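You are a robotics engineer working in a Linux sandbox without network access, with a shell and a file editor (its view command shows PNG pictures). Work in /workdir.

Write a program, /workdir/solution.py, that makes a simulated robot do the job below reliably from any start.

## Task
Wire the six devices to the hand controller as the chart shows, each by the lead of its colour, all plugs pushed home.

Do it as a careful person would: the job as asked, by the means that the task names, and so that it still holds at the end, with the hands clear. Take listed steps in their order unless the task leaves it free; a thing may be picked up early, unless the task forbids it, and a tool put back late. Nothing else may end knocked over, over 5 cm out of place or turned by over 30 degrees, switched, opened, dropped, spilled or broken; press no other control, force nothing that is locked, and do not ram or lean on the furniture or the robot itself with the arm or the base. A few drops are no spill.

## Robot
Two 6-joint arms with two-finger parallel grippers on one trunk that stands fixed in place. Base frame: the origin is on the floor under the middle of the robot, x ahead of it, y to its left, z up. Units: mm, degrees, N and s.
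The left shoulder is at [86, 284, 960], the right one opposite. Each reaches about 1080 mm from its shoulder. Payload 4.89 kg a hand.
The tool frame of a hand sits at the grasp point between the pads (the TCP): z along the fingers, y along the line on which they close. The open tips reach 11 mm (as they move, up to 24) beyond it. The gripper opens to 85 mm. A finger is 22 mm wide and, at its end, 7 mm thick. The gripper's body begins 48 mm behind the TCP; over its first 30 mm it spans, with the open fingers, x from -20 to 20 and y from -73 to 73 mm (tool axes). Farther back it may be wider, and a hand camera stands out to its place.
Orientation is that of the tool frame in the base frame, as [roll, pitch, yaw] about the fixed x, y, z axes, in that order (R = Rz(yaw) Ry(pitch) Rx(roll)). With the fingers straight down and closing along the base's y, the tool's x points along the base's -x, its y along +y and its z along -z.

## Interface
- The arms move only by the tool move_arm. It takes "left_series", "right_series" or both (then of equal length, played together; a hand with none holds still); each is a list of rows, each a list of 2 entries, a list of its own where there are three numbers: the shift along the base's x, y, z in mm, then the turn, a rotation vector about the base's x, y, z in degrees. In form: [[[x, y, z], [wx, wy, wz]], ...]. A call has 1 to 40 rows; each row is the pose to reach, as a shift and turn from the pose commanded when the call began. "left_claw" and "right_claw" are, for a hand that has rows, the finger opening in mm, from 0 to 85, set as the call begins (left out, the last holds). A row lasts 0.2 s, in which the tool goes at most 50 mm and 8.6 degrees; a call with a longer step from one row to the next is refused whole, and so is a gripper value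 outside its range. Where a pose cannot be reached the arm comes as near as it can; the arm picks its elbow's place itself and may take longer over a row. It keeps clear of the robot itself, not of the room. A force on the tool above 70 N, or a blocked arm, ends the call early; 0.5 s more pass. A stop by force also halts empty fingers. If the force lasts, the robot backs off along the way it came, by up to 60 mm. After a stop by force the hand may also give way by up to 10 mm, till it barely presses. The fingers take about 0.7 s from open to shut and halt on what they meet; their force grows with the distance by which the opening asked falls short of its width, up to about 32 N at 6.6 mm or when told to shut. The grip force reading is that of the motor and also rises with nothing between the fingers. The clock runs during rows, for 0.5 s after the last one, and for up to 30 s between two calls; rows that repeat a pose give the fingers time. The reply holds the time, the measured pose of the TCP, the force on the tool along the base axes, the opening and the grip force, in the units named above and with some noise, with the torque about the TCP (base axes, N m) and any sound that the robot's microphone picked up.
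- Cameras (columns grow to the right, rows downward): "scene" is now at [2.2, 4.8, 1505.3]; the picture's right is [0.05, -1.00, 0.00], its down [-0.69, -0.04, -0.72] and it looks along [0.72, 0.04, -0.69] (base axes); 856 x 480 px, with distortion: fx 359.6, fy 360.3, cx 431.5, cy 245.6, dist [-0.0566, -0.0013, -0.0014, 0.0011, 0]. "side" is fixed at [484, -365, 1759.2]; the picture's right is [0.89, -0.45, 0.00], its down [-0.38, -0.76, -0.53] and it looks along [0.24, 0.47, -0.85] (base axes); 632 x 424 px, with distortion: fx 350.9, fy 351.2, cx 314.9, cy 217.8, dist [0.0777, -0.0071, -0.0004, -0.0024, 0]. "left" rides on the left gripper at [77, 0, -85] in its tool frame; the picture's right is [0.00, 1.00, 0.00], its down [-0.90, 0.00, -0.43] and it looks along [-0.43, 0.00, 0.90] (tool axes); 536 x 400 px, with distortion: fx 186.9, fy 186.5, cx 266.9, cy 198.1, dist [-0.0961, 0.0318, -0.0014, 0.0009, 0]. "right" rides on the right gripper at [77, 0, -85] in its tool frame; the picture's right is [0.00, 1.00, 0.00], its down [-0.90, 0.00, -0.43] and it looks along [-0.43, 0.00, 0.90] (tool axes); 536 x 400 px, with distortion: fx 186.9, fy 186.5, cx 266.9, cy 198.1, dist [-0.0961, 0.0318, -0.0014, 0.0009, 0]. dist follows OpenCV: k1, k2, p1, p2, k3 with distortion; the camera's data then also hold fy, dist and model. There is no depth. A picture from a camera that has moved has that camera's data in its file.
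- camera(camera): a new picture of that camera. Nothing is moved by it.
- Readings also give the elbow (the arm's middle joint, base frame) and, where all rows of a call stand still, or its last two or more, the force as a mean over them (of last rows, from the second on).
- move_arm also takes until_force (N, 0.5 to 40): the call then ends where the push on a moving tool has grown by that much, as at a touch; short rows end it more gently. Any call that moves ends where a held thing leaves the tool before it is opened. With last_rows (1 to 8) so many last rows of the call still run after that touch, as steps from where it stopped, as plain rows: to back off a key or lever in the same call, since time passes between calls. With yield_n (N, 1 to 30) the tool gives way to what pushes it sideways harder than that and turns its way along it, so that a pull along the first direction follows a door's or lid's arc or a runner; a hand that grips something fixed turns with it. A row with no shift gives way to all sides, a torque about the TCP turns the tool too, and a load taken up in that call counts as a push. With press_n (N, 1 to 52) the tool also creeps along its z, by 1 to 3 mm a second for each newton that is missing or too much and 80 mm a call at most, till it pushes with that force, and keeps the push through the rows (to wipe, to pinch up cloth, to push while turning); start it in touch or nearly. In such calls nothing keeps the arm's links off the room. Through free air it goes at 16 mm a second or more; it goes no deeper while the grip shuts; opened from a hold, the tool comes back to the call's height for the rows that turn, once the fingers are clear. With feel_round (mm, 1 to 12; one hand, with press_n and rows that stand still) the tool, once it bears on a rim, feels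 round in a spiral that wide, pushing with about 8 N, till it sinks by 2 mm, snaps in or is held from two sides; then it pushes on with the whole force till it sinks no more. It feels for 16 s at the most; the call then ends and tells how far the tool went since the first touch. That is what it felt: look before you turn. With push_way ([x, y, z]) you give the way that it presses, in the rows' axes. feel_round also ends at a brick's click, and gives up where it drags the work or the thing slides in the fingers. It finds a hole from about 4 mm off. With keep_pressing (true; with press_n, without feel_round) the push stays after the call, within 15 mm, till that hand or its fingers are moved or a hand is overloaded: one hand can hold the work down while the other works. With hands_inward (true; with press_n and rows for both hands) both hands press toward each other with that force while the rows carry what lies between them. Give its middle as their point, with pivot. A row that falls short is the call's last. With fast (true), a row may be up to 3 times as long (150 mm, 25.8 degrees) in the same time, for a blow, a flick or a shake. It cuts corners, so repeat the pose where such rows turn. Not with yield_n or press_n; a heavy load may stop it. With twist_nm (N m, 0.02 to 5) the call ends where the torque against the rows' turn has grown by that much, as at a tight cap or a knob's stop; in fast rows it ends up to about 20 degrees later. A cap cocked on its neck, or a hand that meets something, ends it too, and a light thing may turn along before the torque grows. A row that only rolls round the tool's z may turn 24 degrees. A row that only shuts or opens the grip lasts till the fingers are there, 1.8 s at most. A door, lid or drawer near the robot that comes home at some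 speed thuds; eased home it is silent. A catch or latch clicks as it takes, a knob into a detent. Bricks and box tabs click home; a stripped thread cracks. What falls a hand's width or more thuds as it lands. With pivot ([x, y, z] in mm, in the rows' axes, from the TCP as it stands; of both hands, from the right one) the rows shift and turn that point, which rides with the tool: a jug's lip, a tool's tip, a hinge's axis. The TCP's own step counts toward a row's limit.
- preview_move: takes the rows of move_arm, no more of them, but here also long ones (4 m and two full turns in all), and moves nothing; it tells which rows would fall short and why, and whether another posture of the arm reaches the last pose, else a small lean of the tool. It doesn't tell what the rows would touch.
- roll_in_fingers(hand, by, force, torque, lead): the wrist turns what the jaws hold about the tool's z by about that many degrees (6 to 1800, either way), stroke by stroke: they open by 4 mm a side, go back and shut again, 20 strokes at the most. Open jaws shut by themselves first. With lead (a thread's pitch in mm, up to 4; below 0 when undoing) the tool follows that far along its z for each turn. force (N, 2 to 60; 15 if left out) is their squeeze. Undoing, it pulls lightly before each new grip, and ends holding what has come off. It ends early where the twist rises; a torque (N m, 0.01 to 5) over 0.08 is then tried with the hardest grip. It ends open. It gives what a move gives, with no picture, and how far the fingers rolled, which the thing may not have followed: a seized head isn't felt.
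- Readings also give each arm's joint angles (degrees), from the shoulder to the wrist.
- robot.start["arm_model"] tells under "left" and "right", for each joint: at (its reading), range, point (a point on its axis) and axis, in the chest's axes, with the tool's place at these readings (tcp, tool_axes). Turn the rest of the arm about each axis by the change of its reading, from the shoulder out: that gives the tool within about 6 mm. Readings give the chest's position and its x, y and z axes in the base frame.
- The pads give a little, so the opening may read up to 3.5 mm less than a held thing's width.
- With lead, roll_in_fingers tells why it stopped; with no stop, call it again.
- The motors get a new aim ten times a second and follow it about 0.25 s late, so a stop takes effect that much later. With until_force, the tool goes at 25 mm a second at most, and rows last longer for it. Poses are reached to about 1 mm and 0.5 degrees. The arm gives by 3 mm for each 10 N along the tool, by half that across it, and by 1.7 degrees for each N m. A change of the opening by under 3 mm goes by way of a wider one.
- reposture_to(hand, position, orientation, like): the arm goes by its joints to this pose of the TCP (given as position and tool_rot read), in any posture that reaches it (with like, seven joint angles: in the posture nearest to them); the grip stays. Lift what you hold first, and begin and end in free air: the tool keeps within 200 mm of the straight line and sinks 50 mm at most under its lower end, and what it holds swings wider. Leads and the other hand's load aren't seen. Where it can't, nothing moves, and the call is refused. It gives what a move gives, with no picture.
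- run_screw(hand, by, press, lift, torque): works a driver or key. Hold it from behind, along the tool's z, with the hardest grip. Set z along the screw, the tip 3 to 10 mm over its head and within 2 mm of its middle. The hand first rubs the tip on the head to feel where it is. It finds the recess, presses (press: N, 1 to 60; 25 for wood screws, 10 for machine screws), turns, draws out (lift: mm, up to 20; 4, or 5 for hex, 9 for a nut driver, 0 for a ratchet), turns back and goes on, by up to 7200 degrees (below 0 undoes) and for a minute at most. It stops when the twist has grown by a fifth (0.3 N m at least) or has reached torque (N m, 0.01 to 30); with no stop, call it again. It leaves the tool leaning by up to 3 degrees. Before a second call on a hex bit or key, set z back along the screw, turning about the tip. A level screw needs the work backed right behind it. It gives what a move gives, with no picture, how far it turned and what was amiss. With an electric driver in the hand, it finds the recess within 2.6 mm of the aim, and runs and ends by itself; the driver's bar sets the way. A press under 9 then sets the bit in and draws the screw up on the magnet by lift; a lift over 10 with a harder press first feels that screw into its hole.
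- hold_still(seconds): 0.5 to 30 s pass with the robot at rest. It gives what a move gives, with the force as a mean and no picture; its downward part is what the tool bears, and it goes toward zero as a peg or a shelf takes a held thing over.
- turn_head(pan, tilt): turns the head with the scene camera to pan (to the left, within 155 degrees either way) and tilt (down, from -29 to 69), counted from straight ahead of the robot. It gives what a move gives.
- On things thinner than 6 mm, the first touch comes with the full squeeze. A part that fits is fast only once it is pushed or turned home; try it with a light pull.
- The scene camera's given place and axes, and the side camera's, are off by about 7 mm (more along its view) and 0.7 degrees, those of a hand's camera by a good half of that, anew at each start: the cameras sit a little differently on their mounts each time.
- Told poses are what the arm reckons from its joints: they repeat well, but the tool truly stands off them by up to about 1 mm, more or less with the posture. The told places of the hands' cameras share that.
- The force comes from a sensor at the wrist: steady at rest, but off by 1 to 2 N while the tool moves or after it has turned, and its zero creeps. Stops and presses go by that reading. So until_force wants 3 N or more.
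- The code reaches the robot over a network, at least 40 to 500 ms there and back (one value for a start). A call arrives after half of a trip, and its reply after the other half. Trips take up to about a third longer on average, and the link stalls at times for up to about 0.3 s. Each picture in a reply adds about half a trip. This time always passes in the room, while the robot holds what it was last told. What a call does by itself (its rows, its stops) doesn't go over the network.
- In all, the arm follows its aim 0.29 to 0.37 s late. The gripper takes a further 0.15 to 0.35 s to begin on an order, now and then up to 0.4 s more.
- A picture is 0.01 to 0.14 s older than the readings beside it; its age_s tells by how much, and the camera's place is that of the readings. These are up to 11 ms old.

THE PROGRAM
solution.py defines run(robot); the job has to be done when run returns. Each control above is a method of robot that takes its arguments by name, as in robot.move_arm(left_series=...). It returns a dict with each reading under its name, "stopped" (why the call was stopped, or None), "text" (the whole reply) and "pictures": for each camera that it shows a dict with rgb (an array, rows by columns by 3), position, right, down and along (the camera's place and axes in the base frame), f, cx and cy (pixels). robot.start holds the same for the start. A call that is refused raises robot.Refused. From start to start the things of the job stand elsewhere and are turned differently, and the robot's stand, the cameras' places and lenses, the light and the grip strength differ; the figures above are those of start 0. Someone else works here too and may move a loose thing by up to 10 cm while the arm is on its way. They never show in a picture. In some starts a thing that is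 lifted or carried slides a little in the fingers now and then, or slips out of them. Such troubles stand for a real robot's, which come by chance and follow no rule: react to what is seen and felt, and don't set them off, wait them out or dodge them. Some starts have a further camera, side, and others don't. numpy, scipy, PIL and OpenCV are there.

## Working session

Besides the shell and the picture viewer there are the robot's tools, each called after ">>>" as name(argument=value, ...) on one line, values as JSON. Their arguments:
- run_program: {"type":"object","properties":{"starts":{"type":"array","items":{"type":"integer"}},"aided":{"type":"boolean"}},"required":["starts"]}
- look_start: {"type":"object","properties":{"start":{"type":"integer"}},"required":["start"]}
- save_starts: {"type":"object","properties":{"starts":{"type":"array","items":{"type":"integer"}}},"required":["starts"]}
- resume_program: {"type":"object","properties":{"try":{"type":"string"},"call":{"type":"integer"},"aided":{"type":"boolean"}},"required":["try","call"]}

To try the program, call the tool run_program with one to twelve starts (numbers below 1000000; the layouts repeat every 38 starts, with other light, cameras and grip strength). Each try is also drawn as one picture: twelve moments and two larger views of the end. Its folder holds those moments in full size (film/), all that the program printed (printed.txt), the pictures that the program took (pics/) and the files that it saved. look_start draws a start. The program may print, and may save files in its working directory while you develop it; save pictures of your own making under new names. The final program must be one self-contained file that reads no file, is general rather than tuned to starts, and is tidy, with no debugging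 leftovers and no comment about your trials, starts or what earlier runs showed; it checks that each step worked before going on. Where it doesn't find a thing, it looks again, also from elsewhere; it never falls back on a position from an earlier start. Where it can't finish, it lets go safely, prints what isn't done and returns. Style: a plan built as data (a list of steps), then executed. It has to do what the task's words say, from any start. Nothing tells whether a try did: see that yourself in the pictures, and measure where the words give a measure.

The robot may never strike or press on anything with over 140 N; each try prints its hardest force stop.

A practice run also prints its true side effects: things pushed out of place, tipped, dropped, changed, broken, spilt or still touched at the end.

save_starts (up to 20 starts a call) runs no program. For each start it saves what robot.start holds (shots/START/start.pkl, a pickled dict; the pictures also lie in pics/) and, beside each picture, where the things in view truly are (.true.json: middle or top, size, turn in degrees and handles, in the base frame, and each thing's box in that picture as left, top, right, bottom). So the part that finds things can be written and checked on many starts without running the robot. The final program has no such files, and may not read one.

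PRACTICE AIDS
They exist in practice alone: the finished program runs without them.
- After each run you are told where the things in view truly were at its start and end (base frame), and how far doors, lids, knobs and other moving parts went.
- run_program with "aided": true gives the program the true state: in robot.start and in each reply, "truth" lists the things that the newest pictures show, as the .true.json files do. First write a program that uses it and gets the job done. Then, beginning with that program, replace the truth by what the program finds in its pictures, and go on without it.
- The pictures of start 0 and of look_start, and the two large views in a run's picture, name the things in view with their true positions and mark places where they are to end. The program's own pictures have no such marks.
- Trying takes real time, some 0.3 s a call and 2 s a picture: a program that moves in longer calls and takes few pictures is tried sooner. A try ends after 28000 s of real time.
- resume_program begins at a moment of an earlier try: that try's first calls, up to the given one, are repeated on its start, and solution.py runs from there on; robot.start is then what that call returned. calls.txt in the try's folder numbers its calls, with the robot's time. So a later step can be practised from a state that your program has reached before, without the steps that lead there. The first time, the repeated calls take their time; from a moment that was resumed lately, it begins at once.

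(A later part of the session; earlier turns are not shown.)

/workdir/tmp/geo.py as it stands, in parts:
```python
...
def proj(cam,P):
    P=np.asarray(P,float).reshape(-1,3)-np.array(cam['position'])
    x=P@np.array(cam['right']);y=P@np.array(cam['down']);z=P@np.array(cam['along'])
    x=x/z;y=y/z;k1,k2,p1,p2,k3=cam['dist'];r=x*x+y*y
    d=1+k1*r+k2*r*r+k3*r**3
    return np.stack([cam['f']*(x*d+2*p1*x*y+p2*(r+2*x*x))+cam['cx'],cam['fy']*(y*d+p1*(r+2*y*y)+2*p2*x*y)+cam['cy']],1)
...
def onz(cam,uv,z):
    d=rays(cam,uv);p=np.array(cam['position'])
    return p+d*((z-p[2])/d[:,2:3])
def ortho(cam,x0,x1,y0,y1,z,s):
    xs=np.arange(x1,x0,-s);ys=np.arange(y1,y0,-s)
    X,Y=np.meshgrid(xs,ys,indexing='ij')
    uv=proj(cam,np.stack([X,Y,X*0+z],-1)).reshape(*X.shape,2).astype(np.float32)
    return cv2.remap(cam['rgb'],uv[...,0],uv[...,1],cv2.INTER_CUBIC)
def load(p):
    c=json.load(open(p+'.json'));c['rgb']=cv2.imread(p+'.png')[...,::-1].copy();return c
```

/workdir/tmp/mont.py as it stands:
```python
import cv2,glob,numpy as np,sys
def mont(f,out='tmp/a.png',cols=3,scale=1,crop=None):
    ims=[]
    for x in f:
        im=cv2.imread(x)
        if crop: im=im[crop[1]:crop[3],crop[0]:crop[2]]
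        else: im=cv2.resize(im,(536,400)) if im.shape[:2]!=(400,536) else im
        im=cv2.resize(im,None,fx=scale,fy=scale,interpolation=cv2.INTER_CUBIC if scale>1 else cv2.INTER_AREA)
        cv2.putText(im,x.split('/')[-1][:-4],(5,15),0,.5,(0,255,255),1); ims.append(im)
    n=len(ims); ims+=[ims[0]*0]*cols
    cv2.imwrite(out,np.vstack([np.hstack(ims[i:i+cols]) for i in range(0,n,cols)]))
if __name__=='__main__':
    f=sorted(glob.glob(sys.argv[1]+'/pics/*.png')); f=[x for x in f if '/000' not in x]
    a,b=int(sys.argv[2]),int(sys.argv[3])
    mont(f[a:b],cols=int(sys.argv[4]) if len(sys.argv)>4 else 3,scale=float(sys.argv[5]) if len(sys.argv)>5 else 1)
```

View /workdir/tmp/a.png

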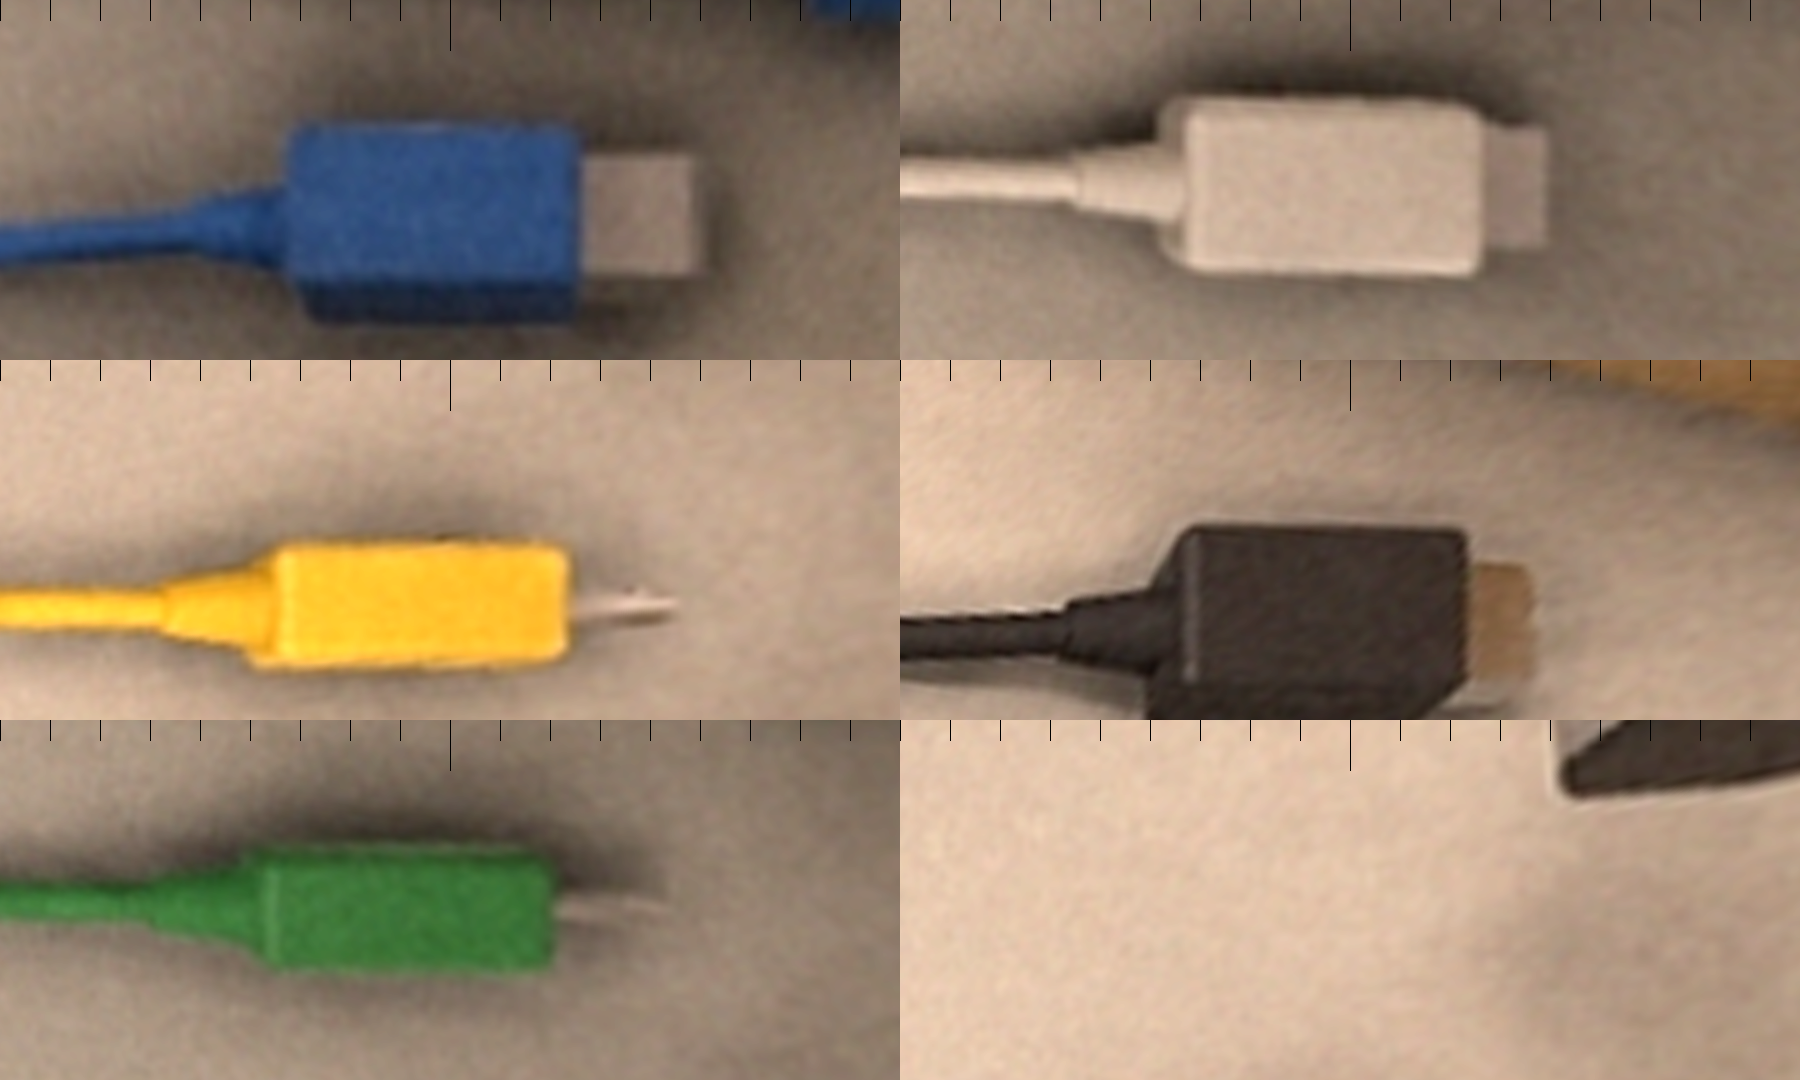

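```bash
cd /workdir; cat > tmp/explore_head.py <<'E'
import numpy as np, time, pickle
from scipy.spatial.transform import Rotation as Rot
def ori(yaw=0,pitch=0):
    return Rot.from_euler('z',yaw,degrees=True)*Rot.from_euler('y',-pitch,degrees=True)*Rot.from_matrix(np.diag([-1.,1,-1]))
def U(yaw): return np.array([np.cos(np.radians(yaw)),np.sin(np.radians(yaw)),0])
Z=np.array([0,0,1.])
class B:
    def __init__(s,robot):
        s.r=robot; s.last=robot.start; s.cmd={h:s.pose(h) for h in ('left','right')}
    def pose(s,h):
        return np.array(s.last[h+'_position']),Rot.from_euler('xyz',s.last[h+'_tool_rot'],degrees=True)
    def go(s,h,p=None,R=None,claw=None,step=40,hold=1,tag='',**kw):
        p0,R0=s.cmd[h]; p=p0 if p is None else np.array(p,float); R=R0 if R is None else R
        d=p-p0; w=(R*R0.inv()).as_rotvec(degrees=True)
        n=int(max(np.linalg.norm(d)/step,np.linalg.norm(w)/8))+1
        rows=[[list(d*k/n),list(w*k/n)] for k in list(range(1,n+1))+[n]*hold]
        a={h+'_series':rows}
        if claw is not None: a[h+'_claw']=claw
        s.last=L=s.r.move_arm(**a,**kw)
        s.cmd[h]=s.pose(h) if L['stopped'] else (p,R)
        print(tag,h[0],p.round(1),'err',(s.pose(h)[0]-p).round(1),'F',L[h+'_contact_force'],'w',L[h+'_gripper_width'],L[h+'_finger_force'],L['stopped'],L['clock'],[l for l in L['text'].split('\n') if not l.startswith(('left','right','chest','head','clock'))])
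    def by(s,h,d,**kw): s.go(h,s.cmd[h][0]+d,**kw)
    def pic(s,c): return s.r.camera(camera=c)
    def pick(s,h,c,yaw,lean,L=23.5):
        R=ori(yaw,lean); z=R.apply(Z)
        T=np.array([c[0],c[1],741+11*np.sin(np.radians(lean))])-2*U(yaw); p=T-L*z
        s.go(h,p+Z*120,R,claw=32); s.go(h,p+Z*20,R); s.pic(h); s.go(h,p,R,step=10,hold=2); s.pic(h); s.go(h,claw=0,hold=3); s.pic(h)
        p1,R1=s.pose(h)
        s.off=R1.inv().apply(np.array(c)-p1)
        s.by(h,Z*30); s.pic(h)
E
cat tmp/explore_head.py - > solution.py <<'E'
def insert(b,h,sock,tip,lean):
    R=ori(0.1,lean); p=np.array(sock)-U(0)*(15+tip)-R.apply(b.off)
    b.go(h,p-U(0)*40+Z*20,R,step=30); b.pic('scene');b.pic('side')
    b.go(h,p-U(0)*3,R,hold=3); b.pic(h)
    b.go(h,p-U(0)*0,R,hold=3)
    for k in range(tip//2+4):
        b.by(h,U(0)*2,hold=2,tag='ins')
        if k%3==0:b.pic(h)
        if b.last[h+'_contact_force'][0]<-25: break
    b.pic(h)
def run(robot):
    b=B(robot)
    b.go('left',[600,500,1000],ori())
    b.pick('right',np.array([898,-218,746])-2*U(-15),-15,20)
    b.go('right',[740,-200,800])
    insert(b,'right',[790.3,170,773.2],14,20)
    for k in range(4): b.by('right',-U(0)*1.5,hold=2,tag='pull')
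    b.by('right',U(0)*6,hold=2,tag='push')
    b.go('right',claw=30,hold=2); b.by('right',Z*40-U(0)*20); b.pic('right')
    b.go('right',[600,-300,1000],ori())
    b.pick('left',np.array([760,511,746])-2*U(6),6,20)
    b.go('left',[740,400,860])
    insert(b,'left',[854.3,33,826.4],14,20)
    b.go('left',claw=30,hold=2); b.by('left',Z*40-U(0)*20); b.pic('left')
    b.go('left',[700,100,950],claw=85); b.pic('left')
    b.go('left',[600,500,1000],ori());b.pic('scene');b.pic('side')
E
```

```text
(no output)
```

>>> run_program(starts=[0])

```text
start 0: the program ran to its end; ended at 105 s after 82 calls; force stops 0; side effects: none; picture: runs/005_start0/film.png
truly, at the start (base frame, mm): yellow lead middle [804.0, -214.0, 743.0]; yellow plug middle [898.0, -218.0, 746.0], turned -105.0 degrees; yellow plug middle [935.0, -263.0, 746.0], turned -98.0 degrees; blue lead middle [829.0, 420.0, 743.0]; blue plug middle [919.0, 423.0, 747.0], turned -76.0 degrees; blue plug middle [964.0, 469.0, 747.0], turned -76.0 degrees; white lead middle [823.0, 657.0, 742.0]; white plug middle [901.0, 615.0, 745.0], turned -105.0 degrees; white plug middle [963.0, 634.0, 745.0], turned -105.0 degrees; black lead middle [807.0, -159.0, 743.0]; black plug middle [883.0, -120.0, 745.0], turned -76.0 degrees; black plug middle [948.0, -135.0, 745.0], turned -80.0 degrees; green lead middle [670.0, 521.0, 742.0]; green plug middle [760.0, 511.0, 746.0], turned -84.0 degrees; green plug middle [811.0, 550.0, 746.0], turned -84.0 degrees; red lead middle [656.0, -311.0, 742.0]
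truly, at the end (base frame, mm): yellow lead middle [687.0, 63.0, 748.0]; yellow plug middle [777.0, 173.0, 772.0], turned -90.0 degrees; yellow plug middle [760.0, -104.0, 746.0], turned -150.0 degrees; blue lead middle [829.0, 420.0, 743.0]; blue plug middle [919.0, 423.0, 747.0], turned -76.0 degrees; blue plug middle [964.0, 469.0, 747.0], turned -76.0 degrees; white lead middle [823.0, 657.0, 742.0]; white plug middle [901.0, 615.0, 745.0], turned -105.0 degrees; white plug middle [963.0, 634.0, 745.0], turned -105.0 degrees; black lead middle [687.0, 55.0, 744.0]; black plug middle [740.0, -15.0, 745.0], turned -151.0 degrees; black plug middle [754.0, -68.0, 745.0], turned -143.0 degrees; green lead middle [715.0, 120.0, 772.0]; green plug middle [841.0, 36.0, 825.0], turned -90.0 degrees; green plug middle [716.0, 303.0, 746.0], turned -7.0 degrees; red lead middle [656.0, -311.0, 742.0]
170.5 794.7] err [-8.1  2.3 -0.8] F [-22.3, -1.4, 1.8] w 11.8 32.0 None 47.9 []
 r [773.6 170.5 794.7] err [-8.2  2.4 -0.8] F [-1.1, -1.2, 0.4] w 30.0 0.1 None 50.4 []
 r [753.6 170.5 834.7] err [ 0.  -0.6  0.1] F [-1.5, -1.8, 0.8] w 30.0 0.0 None 51.8 []
 r [ 600. -300. 1000.] err [ 0.1  0.1 -0.3] F [0.0, 1.0, 0.2] w 30.0 0.1 None 56.1 []
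 l [748.  509.7 886.8] err [-0.6 -0.   0.2] F [0.5, 0.7, -0.2] w 31.8 0.1 None 58.1 []
 l [748.  509.7 786.8] err [-0.2 -0.  -0.1] F [0.9, 0.6, -0.3] w 31.8 0.1 None 59.7 []
 l [748.  509.7 766.8] err [-0.1  0.3 -0. ] F [0.5, 0.3, 0.2] w 31.8 0.0 None 61.9 []
 l [748.  509.7 766.8] err [-0.1  0.3  0.1] F [0.5, 0.0, 0.5] w 11.8 31.8 None 64.4 []
 l [748.  509.7 796.8] err [-0.5  0.3  0.5] F [0.8, 0.5, -0.8] w 11.8 31.8 None 66.0 []
 l [740. 400. 860.] err [-0.6 -0.1 -0.1] F [0.5, 0.7, -0.3] w 11.8 31.6 None 68.2 []
 l [775.2  33.2 867.3] err [-0.2  0.3  0.5] F [1.0, 0.9, -0.5] w 11.8 31.6 None 71.8 []
 l [812.2  33.2 847.3] err [-0.2  0.2  0.3] F [0.5, 0.8, -0.1] w 11.8 32.5 None 74.3 []
 l [815.2  33.2 847.3] err [-0.1  0.5  0.2] F [0.9, 0.3, -0.5] w 11.8 32.2 None 76.4 []
ins l [817.2  33.2 847.3] err [-0.7  1.2 -0.4] F [-1.7, 1.5, -0.6] w 11.8 31.8 None 77.8 []
ins l [819.2  33.2 847.3] err [-0.4  1.6 -0.7] F [-2.3, 4.4, -1.5] w 11.8 31.7 None 79.6 []
ins l [821.2  33.2 847.3] err [-1.3  1.6 -0.9] F [-3.8, 4.9, -1.1] w 11.8 32.0 None 81.1 []
ins l [823.2  33.2 847.3] err [-0.8  1.6 -0.9] F [-2.6, 4.7, -1.7] w 11.8 31.3 None 82.5 []
ins l [825.2  33.2 847.3] err [-1.7  1.7 -0.6] F [-6.0, 5.0, -1.0] w 11.8 31.6 None 84.3 []
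ins l [827.2  33.2 847.3] err [-2.9  1.6 -0.8] F [-8.1, 5.5, -1.4] w 11.8 32.1 None 85.7 []
ins l [829.2  33.2 847.3] err [-3.8  1.7 -0.5] F [-11.2, 5.8, -0.8] w 11.8 31.6 None 87.2 []
ins l [831.2  33.2 847.3] err [-2.2  1.6 -0.8] F [-8.8, 5.1, -0.5] w 11.8 31.7 None 89.0 ['heard: snap']
ins l [833.2  33.2 847.3] err [-3.8  1.6 -0.8] F [-12.7, 6.1, 0.4] w 11.8 31.6 None 90.4 []
ins l [835.2  33.2 847.3] err [-5.7  1.6 -0.6] F [-20.1, 6.7, 1.3] w 11.8 32.0 None 91.9 []
ins l [837.2  33.2 847.3] err [-7.7  1.8 -0.3] F [-26.3, 8.0, 2.0] w 11.8 31.6 None 93.7 []
 l [837.2  33.2 847.3] err [-7.8  1.9 -0.4] F [0.4, 0.2, 0.0] w 30.0 0.0 None 96.8 []
 l [817.2  33.2 887.3] err [-0.3  0.2 -0.3] F [1.2, 0.3, -0.1] w 30.0 0.0 None 98.2 []
 l [700. 100. 950.] err [-0.1  0.3  0.3] F [1.0, 0.3, -0.2] w 85.1 0.0 None 100.3 []
 l [ 600.  500. 1000.] err [-0.2  0.3  0. ] F [-0.3, -0.9, -0.1] w 85.1 0.1 None 103.9 []
```

```bash
cd /workdir; head -28 runs/005_start0/printed.txt | cut -c1-130; python3 - <<'E'
import sys; sys.path.insert(0,'tmp')
from mont import *
f=sorted(glob.glob('runs/005_start0/pics/*.png'))[4:]
print(len(f))
mont([f[i] for i in (1,2,4,5,6,7,10,11,16,17,24,26)])
E
```

```text
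 l [ 600.  500. 1000.] err [-0.8  0.3  0.3] F [0.1, -0.5, 0.5] w 85.1 0.0 None 1.6 []
 r [ 886.4 -214.9  886.8] err [-0.4  0.2  0.2] F [-0.7, -1.3, 0.8] w 31.8 0.0 None 5.0 []
 r [ 886.4 -214.9  786.8] err [ 0.3  0.4 -0.8] F [-0.7, -1.4, 0.6] w 31.8 0.1 None 6.7 []
 r [ 886.4 -214.9  766.8] err [0.4 0.3 0.2] F [-0.7, -1.6, 0.2] w 31.8 0.1 None 8.9 []
 r [ 886.4 -214.9  766.8] err [0.4 0.4 0.7] F [-1.0, -1.3, 1.6] w 11.8 31.4 None 11.3 []
 r [ 886.4 -214.9  796.8] err [ 0.3  0.1 -0.4] F [-0.9, -1.1, 0.2] w 11.8 32.2 None 12.8 []
 r [ 740. -200.  800.] err [0.2 0.3 0.3] F [-0.8, -1.2, 0.4] w 11.8 31.3 None 15.1 []
 r [711.6 170.5 814.7] err [-0.2 -0.2 -0.4] F [-1.3, -1.7, 0.3] w 11.8 31.7 None 18.7 []
 r [748.6 170.5 794.7] err [-0.1 -0.7  0.3] F [-1.0, -1.9, 0.7] w 11.8 31.5 None 21.3 []
 r [751.6 170.5 794.7] err [-0.1 -0.3  0.3] F [-1.6, -2.0, 0.0] w 11.8 31.4 None 23.3 []
ins r [753.6 170.5 794.7] err [-1.7 -0.1  0.4] F [-6.1, -2.8, 1.0] w 11.8 32.3 None 24.7 []
ins r [755.6 170.5 794.7] err [-1.5  1.8 -0.7] F [-3.9, 1.8, -0.8] w 11.8 31.8 None 26.4 []
ins r [757.6 170.5 794.7] err [-2.2  2.1 -0.9] F [-4.7, 1.3, -0.3] w 11.8 31.7 None 27.9 []
ins r [759.6 170.5 794.7] err [-1.5  2.  -0.8] F [-3.9, 1.4, -0.6] w 11.8 32.1 None 29.3 []
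ins r [761.6 170.5 794.7] err [-2.3  2.1 -0.9] F [-6.6, 1.2, -0.9] w 11.8 31.8 None 31.1 []
ins r [763.6 170.5 794.7] err [-3.5  2.2 -0.8] F [-8.9, 0.4, -0.1] w 11.8 31.5 None 32.5 []
ins r [765.6 170.5 794.7] err [-4.4  2.2 -0.8] F [-11.9, -0.8, 0.5] w 11.8 31.8 None 33.9 []
ins r [767.6 170.5 794.7] err [-3.7  2.4 -0.7] F [-10.5, -0.3, -0.7] w 11.8 31.8 None 35.6 []
ins r [769.6 170.5 794.7] err [-4.3  2.1 -0.9] F [-12.7, 1.3, -0.7] w 11.8 31.9 None 37.1 ['heard: snap']
ins r [771.6 170.5 794.7] err [-6.2  2.3 -0.8] F [-17.0, -2.0, 1.1] w 11.8 32.0 None 38.6 []
ins r [773.6 170.5 794.7] err [-8.1  2.3 -0.7] F [-22.0, -1.9, 1.6] w 11.8 32.0 None 40.4 []
pull r [772.1 170.5 794.7] err [-6.6  2.3 -0.8] F [-19.7, -0.8, 1.1] w 11.8 31.4 None 42.2 []
pull r [770.6 170.5 794.7] err [-5.2  2.2 -0.9] F [-14.1, 0.7, -0.1] w 11.8 31.8 None 43.7 []
pull r [769.1 170.5 794.7] err [-3.7  2.3 -0.9] F [-11.7, -0.3, -0.5] w 11.8 31.8 None 45.1 []
pull r [767.6 170.5 794.7] err [-2.3  2.2 -1.1] F [-5.5, 1.4, -1.3] w 11.8 32.1 None 46.5 []
push r [773.6 170.5 794.7] err [-8.1  2.3 -0.8] F [-22.3, -1.4, 1.8] w 11.8 32.0 None 47.9 []
 r [773.6 170.5 794.7] err [-8.2  2.4 -0.8] F [-1.1, -1.2, 0.4] w 30.0 0.1 None 50.4 []
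 r [753.6 170.5 834.7] err [ 0.  -0.6  0.1] F [-1.5, -1.8, 0.8] w 30.0 0.0 None 51.8 []
29
```

View /workdir/tmp/a.png

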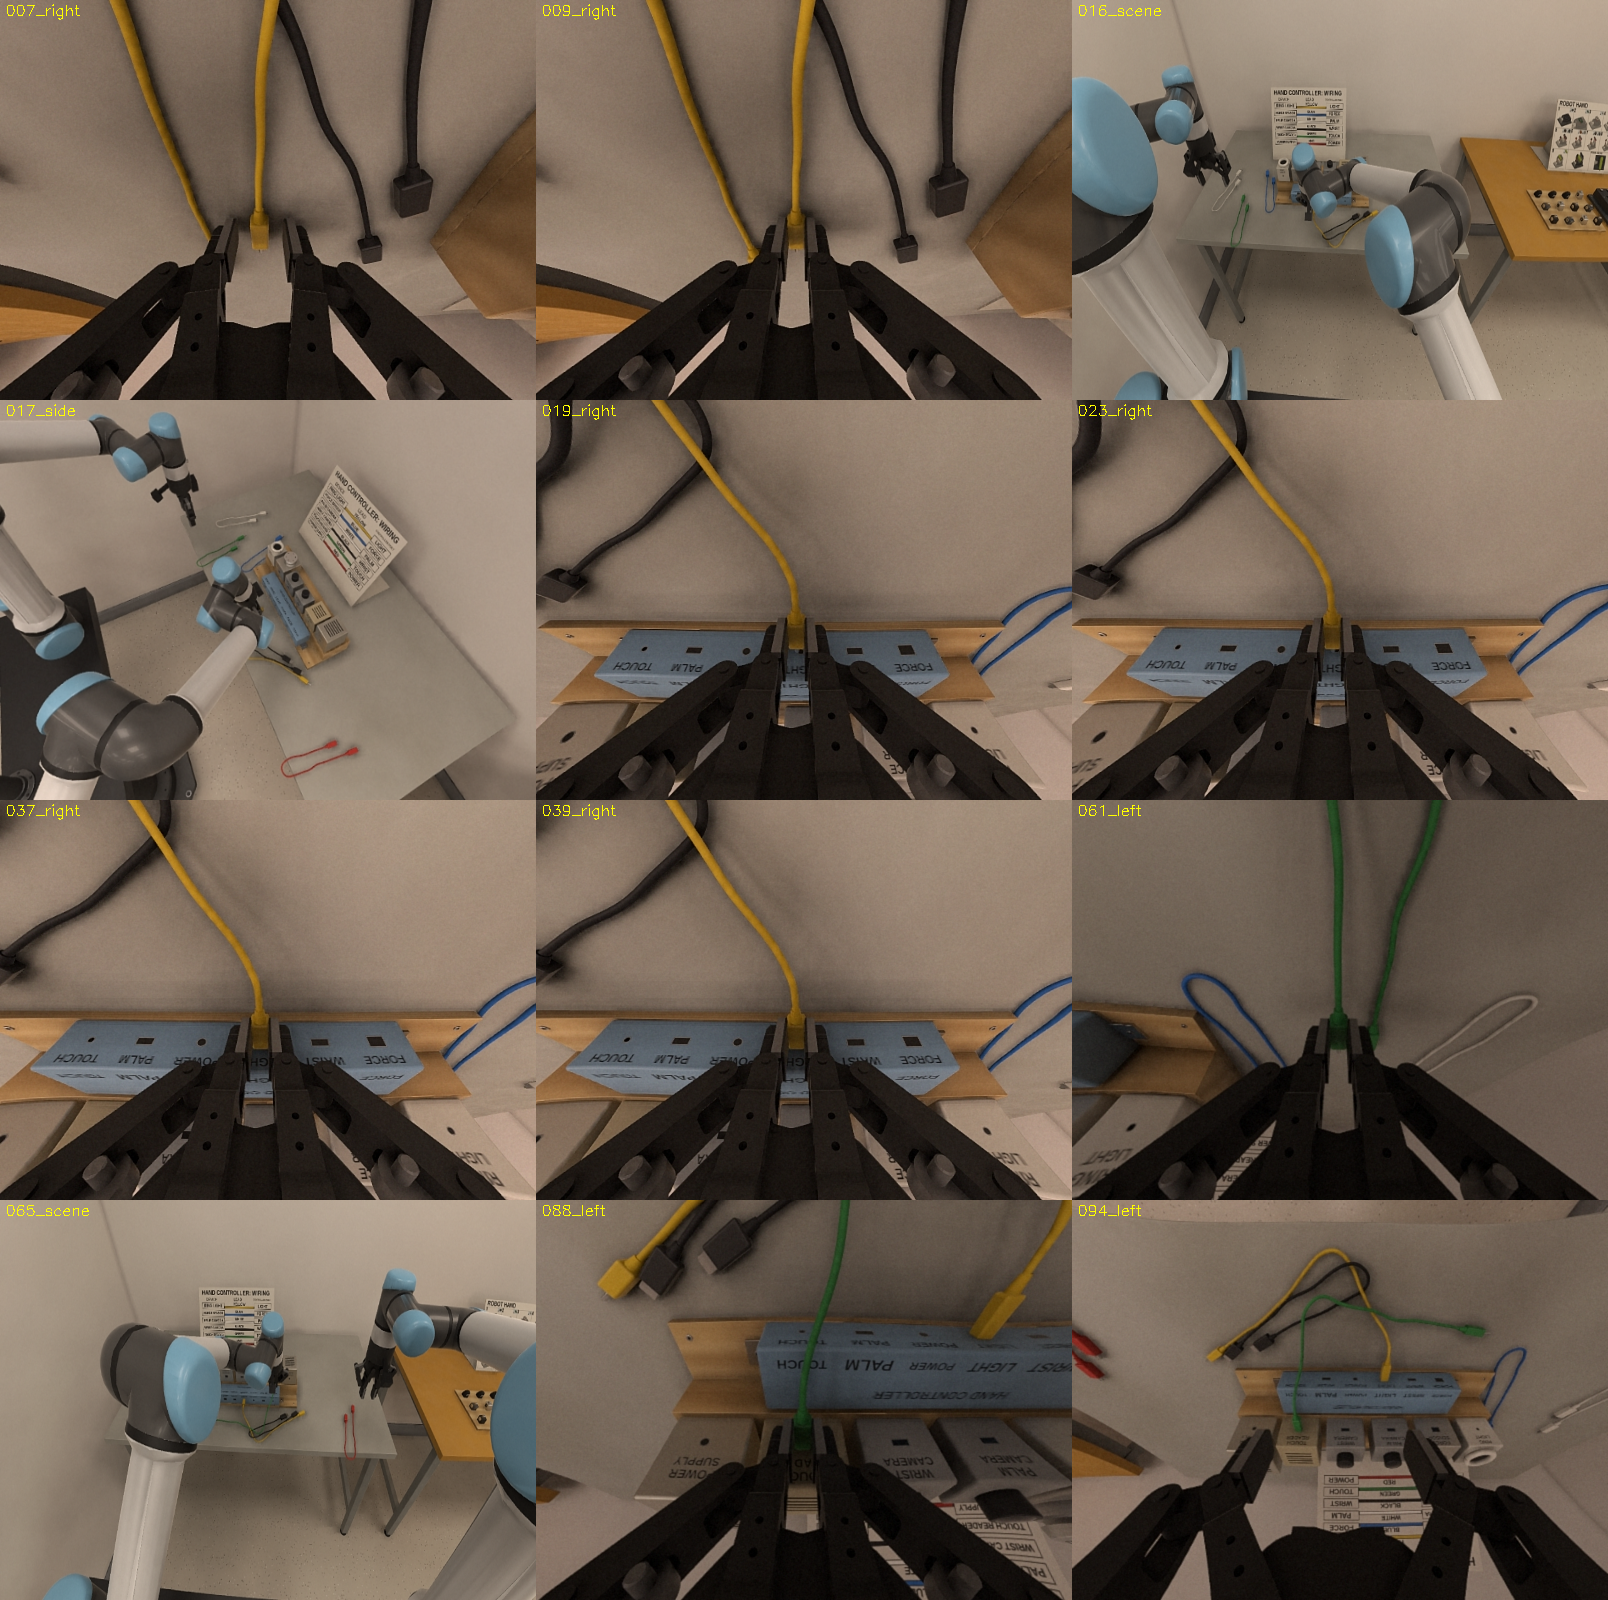

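View /workdir/runs/005_start0/film.png

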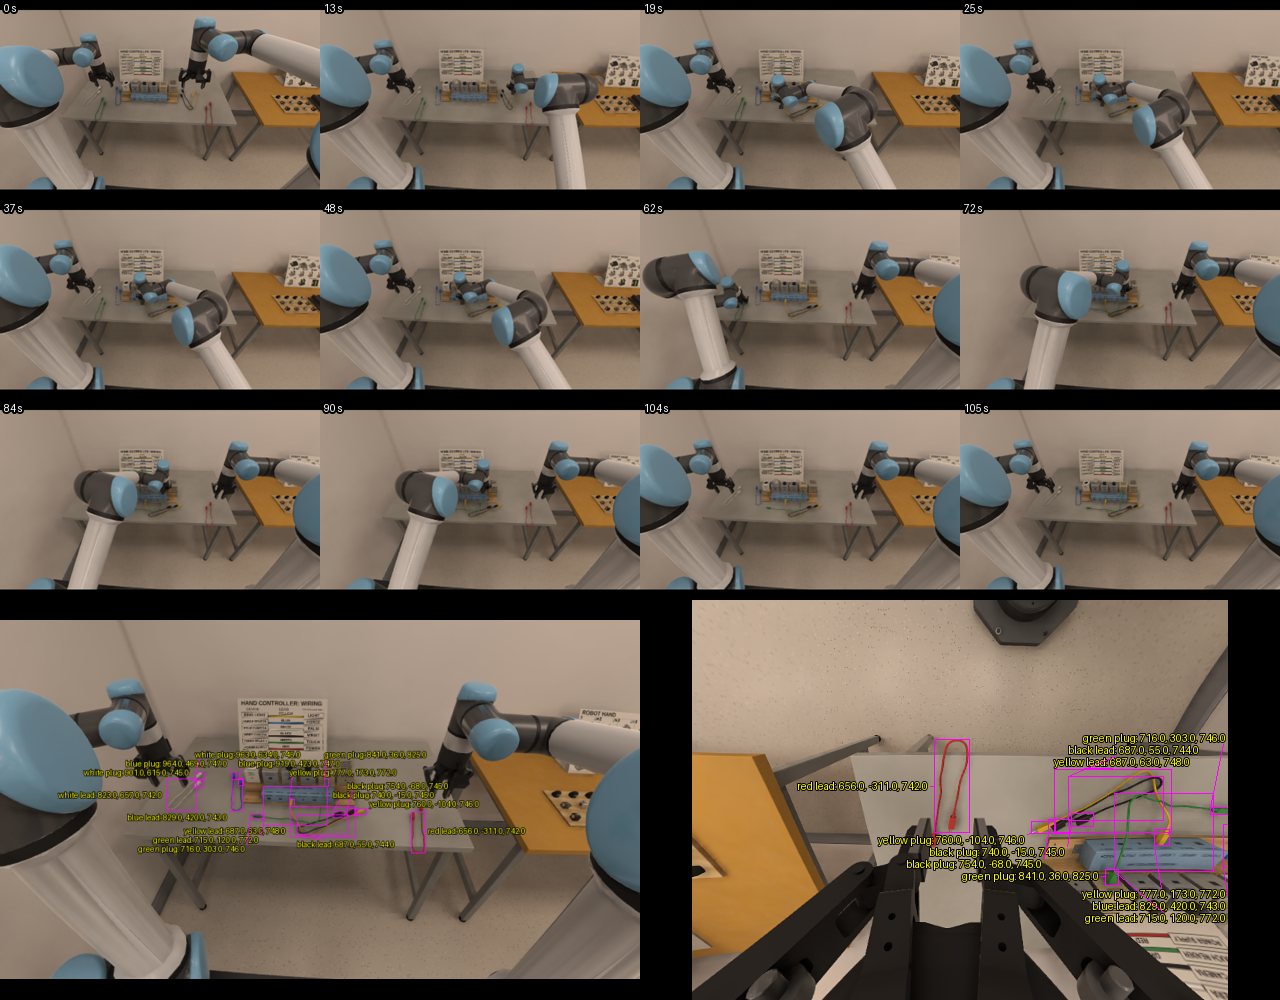

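```bash
cd /workdir; cat > tmp/rigstat.py <<'E'
import sys; sys.path.insert(0,'tmp')
from geo import *
from scipy.optimize import minimize
import itertools
def box(x,y,z): return np.array(list(itertools.product(x,y,z)),float)
C=box((0,57),(-143,143),(752,796))
def W(q,P):
    c,s=np.cos(np.radians(q[2])),np.sin(np.radians(q[2]));return P@np.array([[c,s,0],[-s,c,0],[0,0,1]])+[q[0],q[1],0]
out={}
for s in range(38):
    c=load(f'shots/{s}/pics/000_side'); c=load(f'shots/{s}/pics/000_scene')
    o=ortho(c,620,760,-100,100,740,4).reshape(-1,3); tb=np.median(o,0)
    n=np.log((c['rgb']+3.)/(tb+3)); b=n[...,2]-n[...,0]
    m=np.clip((b-.15)/.25,0,1).astype(np.float32)
    om=ortho(dict(c,rgb=m),650,1050,-400,450,780,4)
    sc=cv2.boxFilter(om,-1,(70,22))*2-cv2.boxFilter(om,-1,(100,40))*2.
    i,j=np.unravel_index(sc.argmax(),sc.shape); q0=[1050-4*i-30,450-4*j,0]
    def f(q):
        uv=proj(c,W(q,C)); h=cv2.convexHull((uv*16).astype(np.int32)); k=np.zeros(m.shape,np.uint8); cv2.fillConvexPoly(k,h,255,cv2.LINE_AA,4)
        return -(k*(m-.4)).sum()/255
    r=minimize(f,q0,method='Nelder-Mead',options=dict(initial_simplex=np.vstack([q0,q0+np.diag([15,15,3])])))
    q=r.x; out[s]=q
    T={}
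    for cc in ['scene','left','right','side']:
        for t in json.load(open(f'shots/{s}/pics/000_{cc}.true.json'))['things']:
            if 'plug' in t['name']: T[(t['name'],tuple(t['centre']))]=t
    a=np.radians(q[2]);R=np.array([[np.cos(a),-np.sin(a)],[np.sin(a),np.cos(a)]])
    L=[(k[0][:3],(np.array(k[1][:2])-q[:2])@R) for k in sorted(T)]
    print(s,q.round(0),round(-r.fun),tb,' '.join(f'{n}({p[0]:.0f},{p[1]:.0f})' for n,p in L if abs(p[1])<300 and p[0]>30))
pickle.dump(out,open('tmp/rigs.pkl','wb'))
c=load('shots/0/pics/000_scene'); print(onz(c,[(232,335),(205,395)],0), onz(c,[(168,287),(634,306),(571,162),(240,158)],740))
def spare(hand,p,yaw,lean):
    y,l=np.radians([yaw,lean]); z=np.array([np.sin(l)*np.cos(y),np.sin(l)*np.sin(y),-np.cos(l)])
    sg=1 if hand=='left' else -1
    w=np.array(p)-(242+23)*z-[60,420*sg,960]; az=np.arctan2(w[1],w[0])+sg*np.arcsin(134/np.hypot(*w[:2]))
    n=np.array([-np.sin(az),np.cos(az),0]);e=np.array([np.cos(az),np.sin(az),0]);a=np.cross(z,n);a/=np.linalg.norm(a);q=w-100*a
    return 817-np.hypot(q@e,q[2])
for nm,h,P in [('green port','left',(-17,-115,772)),('green dev','left',(47,-114,825)),('white port','left',(-17,-69,772)),('white dev','left',(47,38,825)),('black port','right',(-17,69,772)),('yellow port','right',(-17,23,772)),('yellow dev','right',(47,190,825))]:
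    print(nm,[ (l,np.sort([spare(h,W(q,np.array(P,float)),q[2],l) for q in out.values()])[[0,3,19]].round()) for l in (10,20,30)])
print([spare('left',(1031,335,745),-13,l) for l in (10,20,30)],[spare('right',(1018,-372,745),22,l) for l in (10,20,30)],spare('right',(832.4,22.5,967),0,0))
E
python3 tmp/rigstat.py
```

```text
0 [793. 151.  -1.] 1077 [131. 120. 104.] bla(96,-269) bla(161,-283) blu(120,275)
1 [802. -47.   0.] 1175 [131. 122. 102.] bla(33,-297) blu(66,286)
2 [810. -63.   0.] 1680 [138. 124. 101.] bla(63,-255) bla(127,-266)
3 [816. -94.   0.] 1308 [130. 117.  97.] 
4 [794.  41.  -2.] 1167 [119. 110.  93.] gre(124,289)
5 [843.  -8.  -1.] 962 [120. 108.  90.] bla(89,-291) bla(146,-288)
6 [781.   2.  -0.] 1111 [125. 112.  91.] 
7 [785. -65.   1.] 1063 [126. 113.  91.] 
8 [798.   7.  -0.] 1230 [131. 112.  94.] 
9 [766.  -6.  -1.] 1216 [127. 118. 100.] bla(99,-277)
10 [808. -57.  -0.] 1569 [121. 112. 101.] yel(158,-299)
11 [774. -88.   2.] 1244 [162. 150. 128.] blu(142,297)
12 [ 816. -106.   -1.] 1096 [139. 128. 108.] bla(82,-284)
13 [ 836. -104.    0.] 972 [111. 101.  84.] bla(86,-295)
14 [ 792. -157.    0.] 1444 [140. 128. 105.] bla(56,-292) blu(93,298)
15 [847. -19.  -0.] 1044 [128. 115.  95.] bla(51,-282)
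16 [839. -64.   0.] 1032 [147. 138. 118.] yel(95,-252) yel(151,-285)
17 [786. -47.  -1.] 1360 [126. 108.  88.] blu(71,297) yel(69,-281)
18 [801. -99.   0.] 1488 [105.  96.  79.] 
19 [778. -53.  -1.] 986 [164. 156. 139.] bla(158,-288)
20 [783. -49.  -0.] 1189 [141. 124. 107.] 
21 [ 867. -101.    1.] 1089 [119. 107.  91.] yel(86,-281)
22 [791.  53.  -0.] 1236 [130. 119. 100.] 
23 [ 793. -102.    1.] 1159 [132. 118.  97.] blu(96,284)
24 [855.  -9.   0.] 1228 [133. 130. 110.] blu(47,275)
25 [792. -42.   1.] 1399 [119. 107.  91.] blu(101,267)
26 [767. -92.  -1.] 1155 [118. 108.  87.] bla(57,-271) bla(119,-288) blu(45,288) blu(103,299)
27 [ 810. -143.    0.] 1125 [117. 106.  85.] yel(119,-293)
28 [798. -97.  -1.] 1459 [94. 84. 70.] bla(50,-266) bla(107,-298)
29 [850.  15.  -1.] 996 [123. 109.  92.] 
30 [791.  -2.   0.] 1539 [121. 107.  85.] bla(126,-277)
31 [805. -61.  -0.] 994 [115. 108.  90.] bla(44,-258) bla(100,-290) gre(127,289)
32 [866.  15.   1.] 1417 [141. 123. 100.] 
33 [799. -54.  -0.] 1607 [143. 129. 105.] 
34 [808.  63.   0.] 1684 [134. 129. 109.] 
35 [782. -11.   1.] 1298 [129. 115.  93.] 
36 [843.  -6.  -0.] 1387 [137. 125. 103.] 
37 [820. -58.  -0.] 1078 [160. 145. 122.] 
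[[ 891.52108922 1033.19592895    0.        ]
 [ 587.66218042 1021.61489782    0.        ]] [[ 592.44425446  786.89621863  740.        ]
 [ 599.24533693 -503.56360017  740.        ]
 [1332.4976029  -500.64470651  740.        ]
 [1297.30495467  890.92573079  740.        ]]
green port [(10, array([-57., -34.,  24.])), (20, array([-25.,  -3.,  58.])), (30, array([ 1., 23., 85.]))]
green dev [(10, array([-111.,  -87.,  -33.])), (20, array([-76., -54.,   3.])), (30, array([-48., -25.,  34.]))]
white port [(10, array([-27.,  -4.,  51.])), (20, array([ 6., 28., 86.])), (30, array([ 32.,  55., 114.]))]
white dev [(10, array([-23.,   8.,  51.])), (20, array([15., 44., 88.])), (30, array([ 46.,  74., 121.]))]
black port [(10, array([ -5.,  45., 115.])), (20, array([ 25.,  78., 151.])), (30, array([ 49., 105., 181.]))]
yellow port [(10, array([ 27.,  73., 140.])), (20, array([ 58., 107., 176.])), (30, array([ 83., 135., 206.]))]
yellow dev [(10, array([-142.,  -88.,  -13.])), (20, array([-112.,  -55.,   22.])), (30, array([-87., -27.,  52.]))]
[np.float64(-4.372975525858806), np.float64(36.62413842481794), np.float64(70.95129267705454)] [np.float64(9.243444869493828), np.float64(48.610482132169864), np.float64(81.7587083899582)] -9.093275527624087
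```

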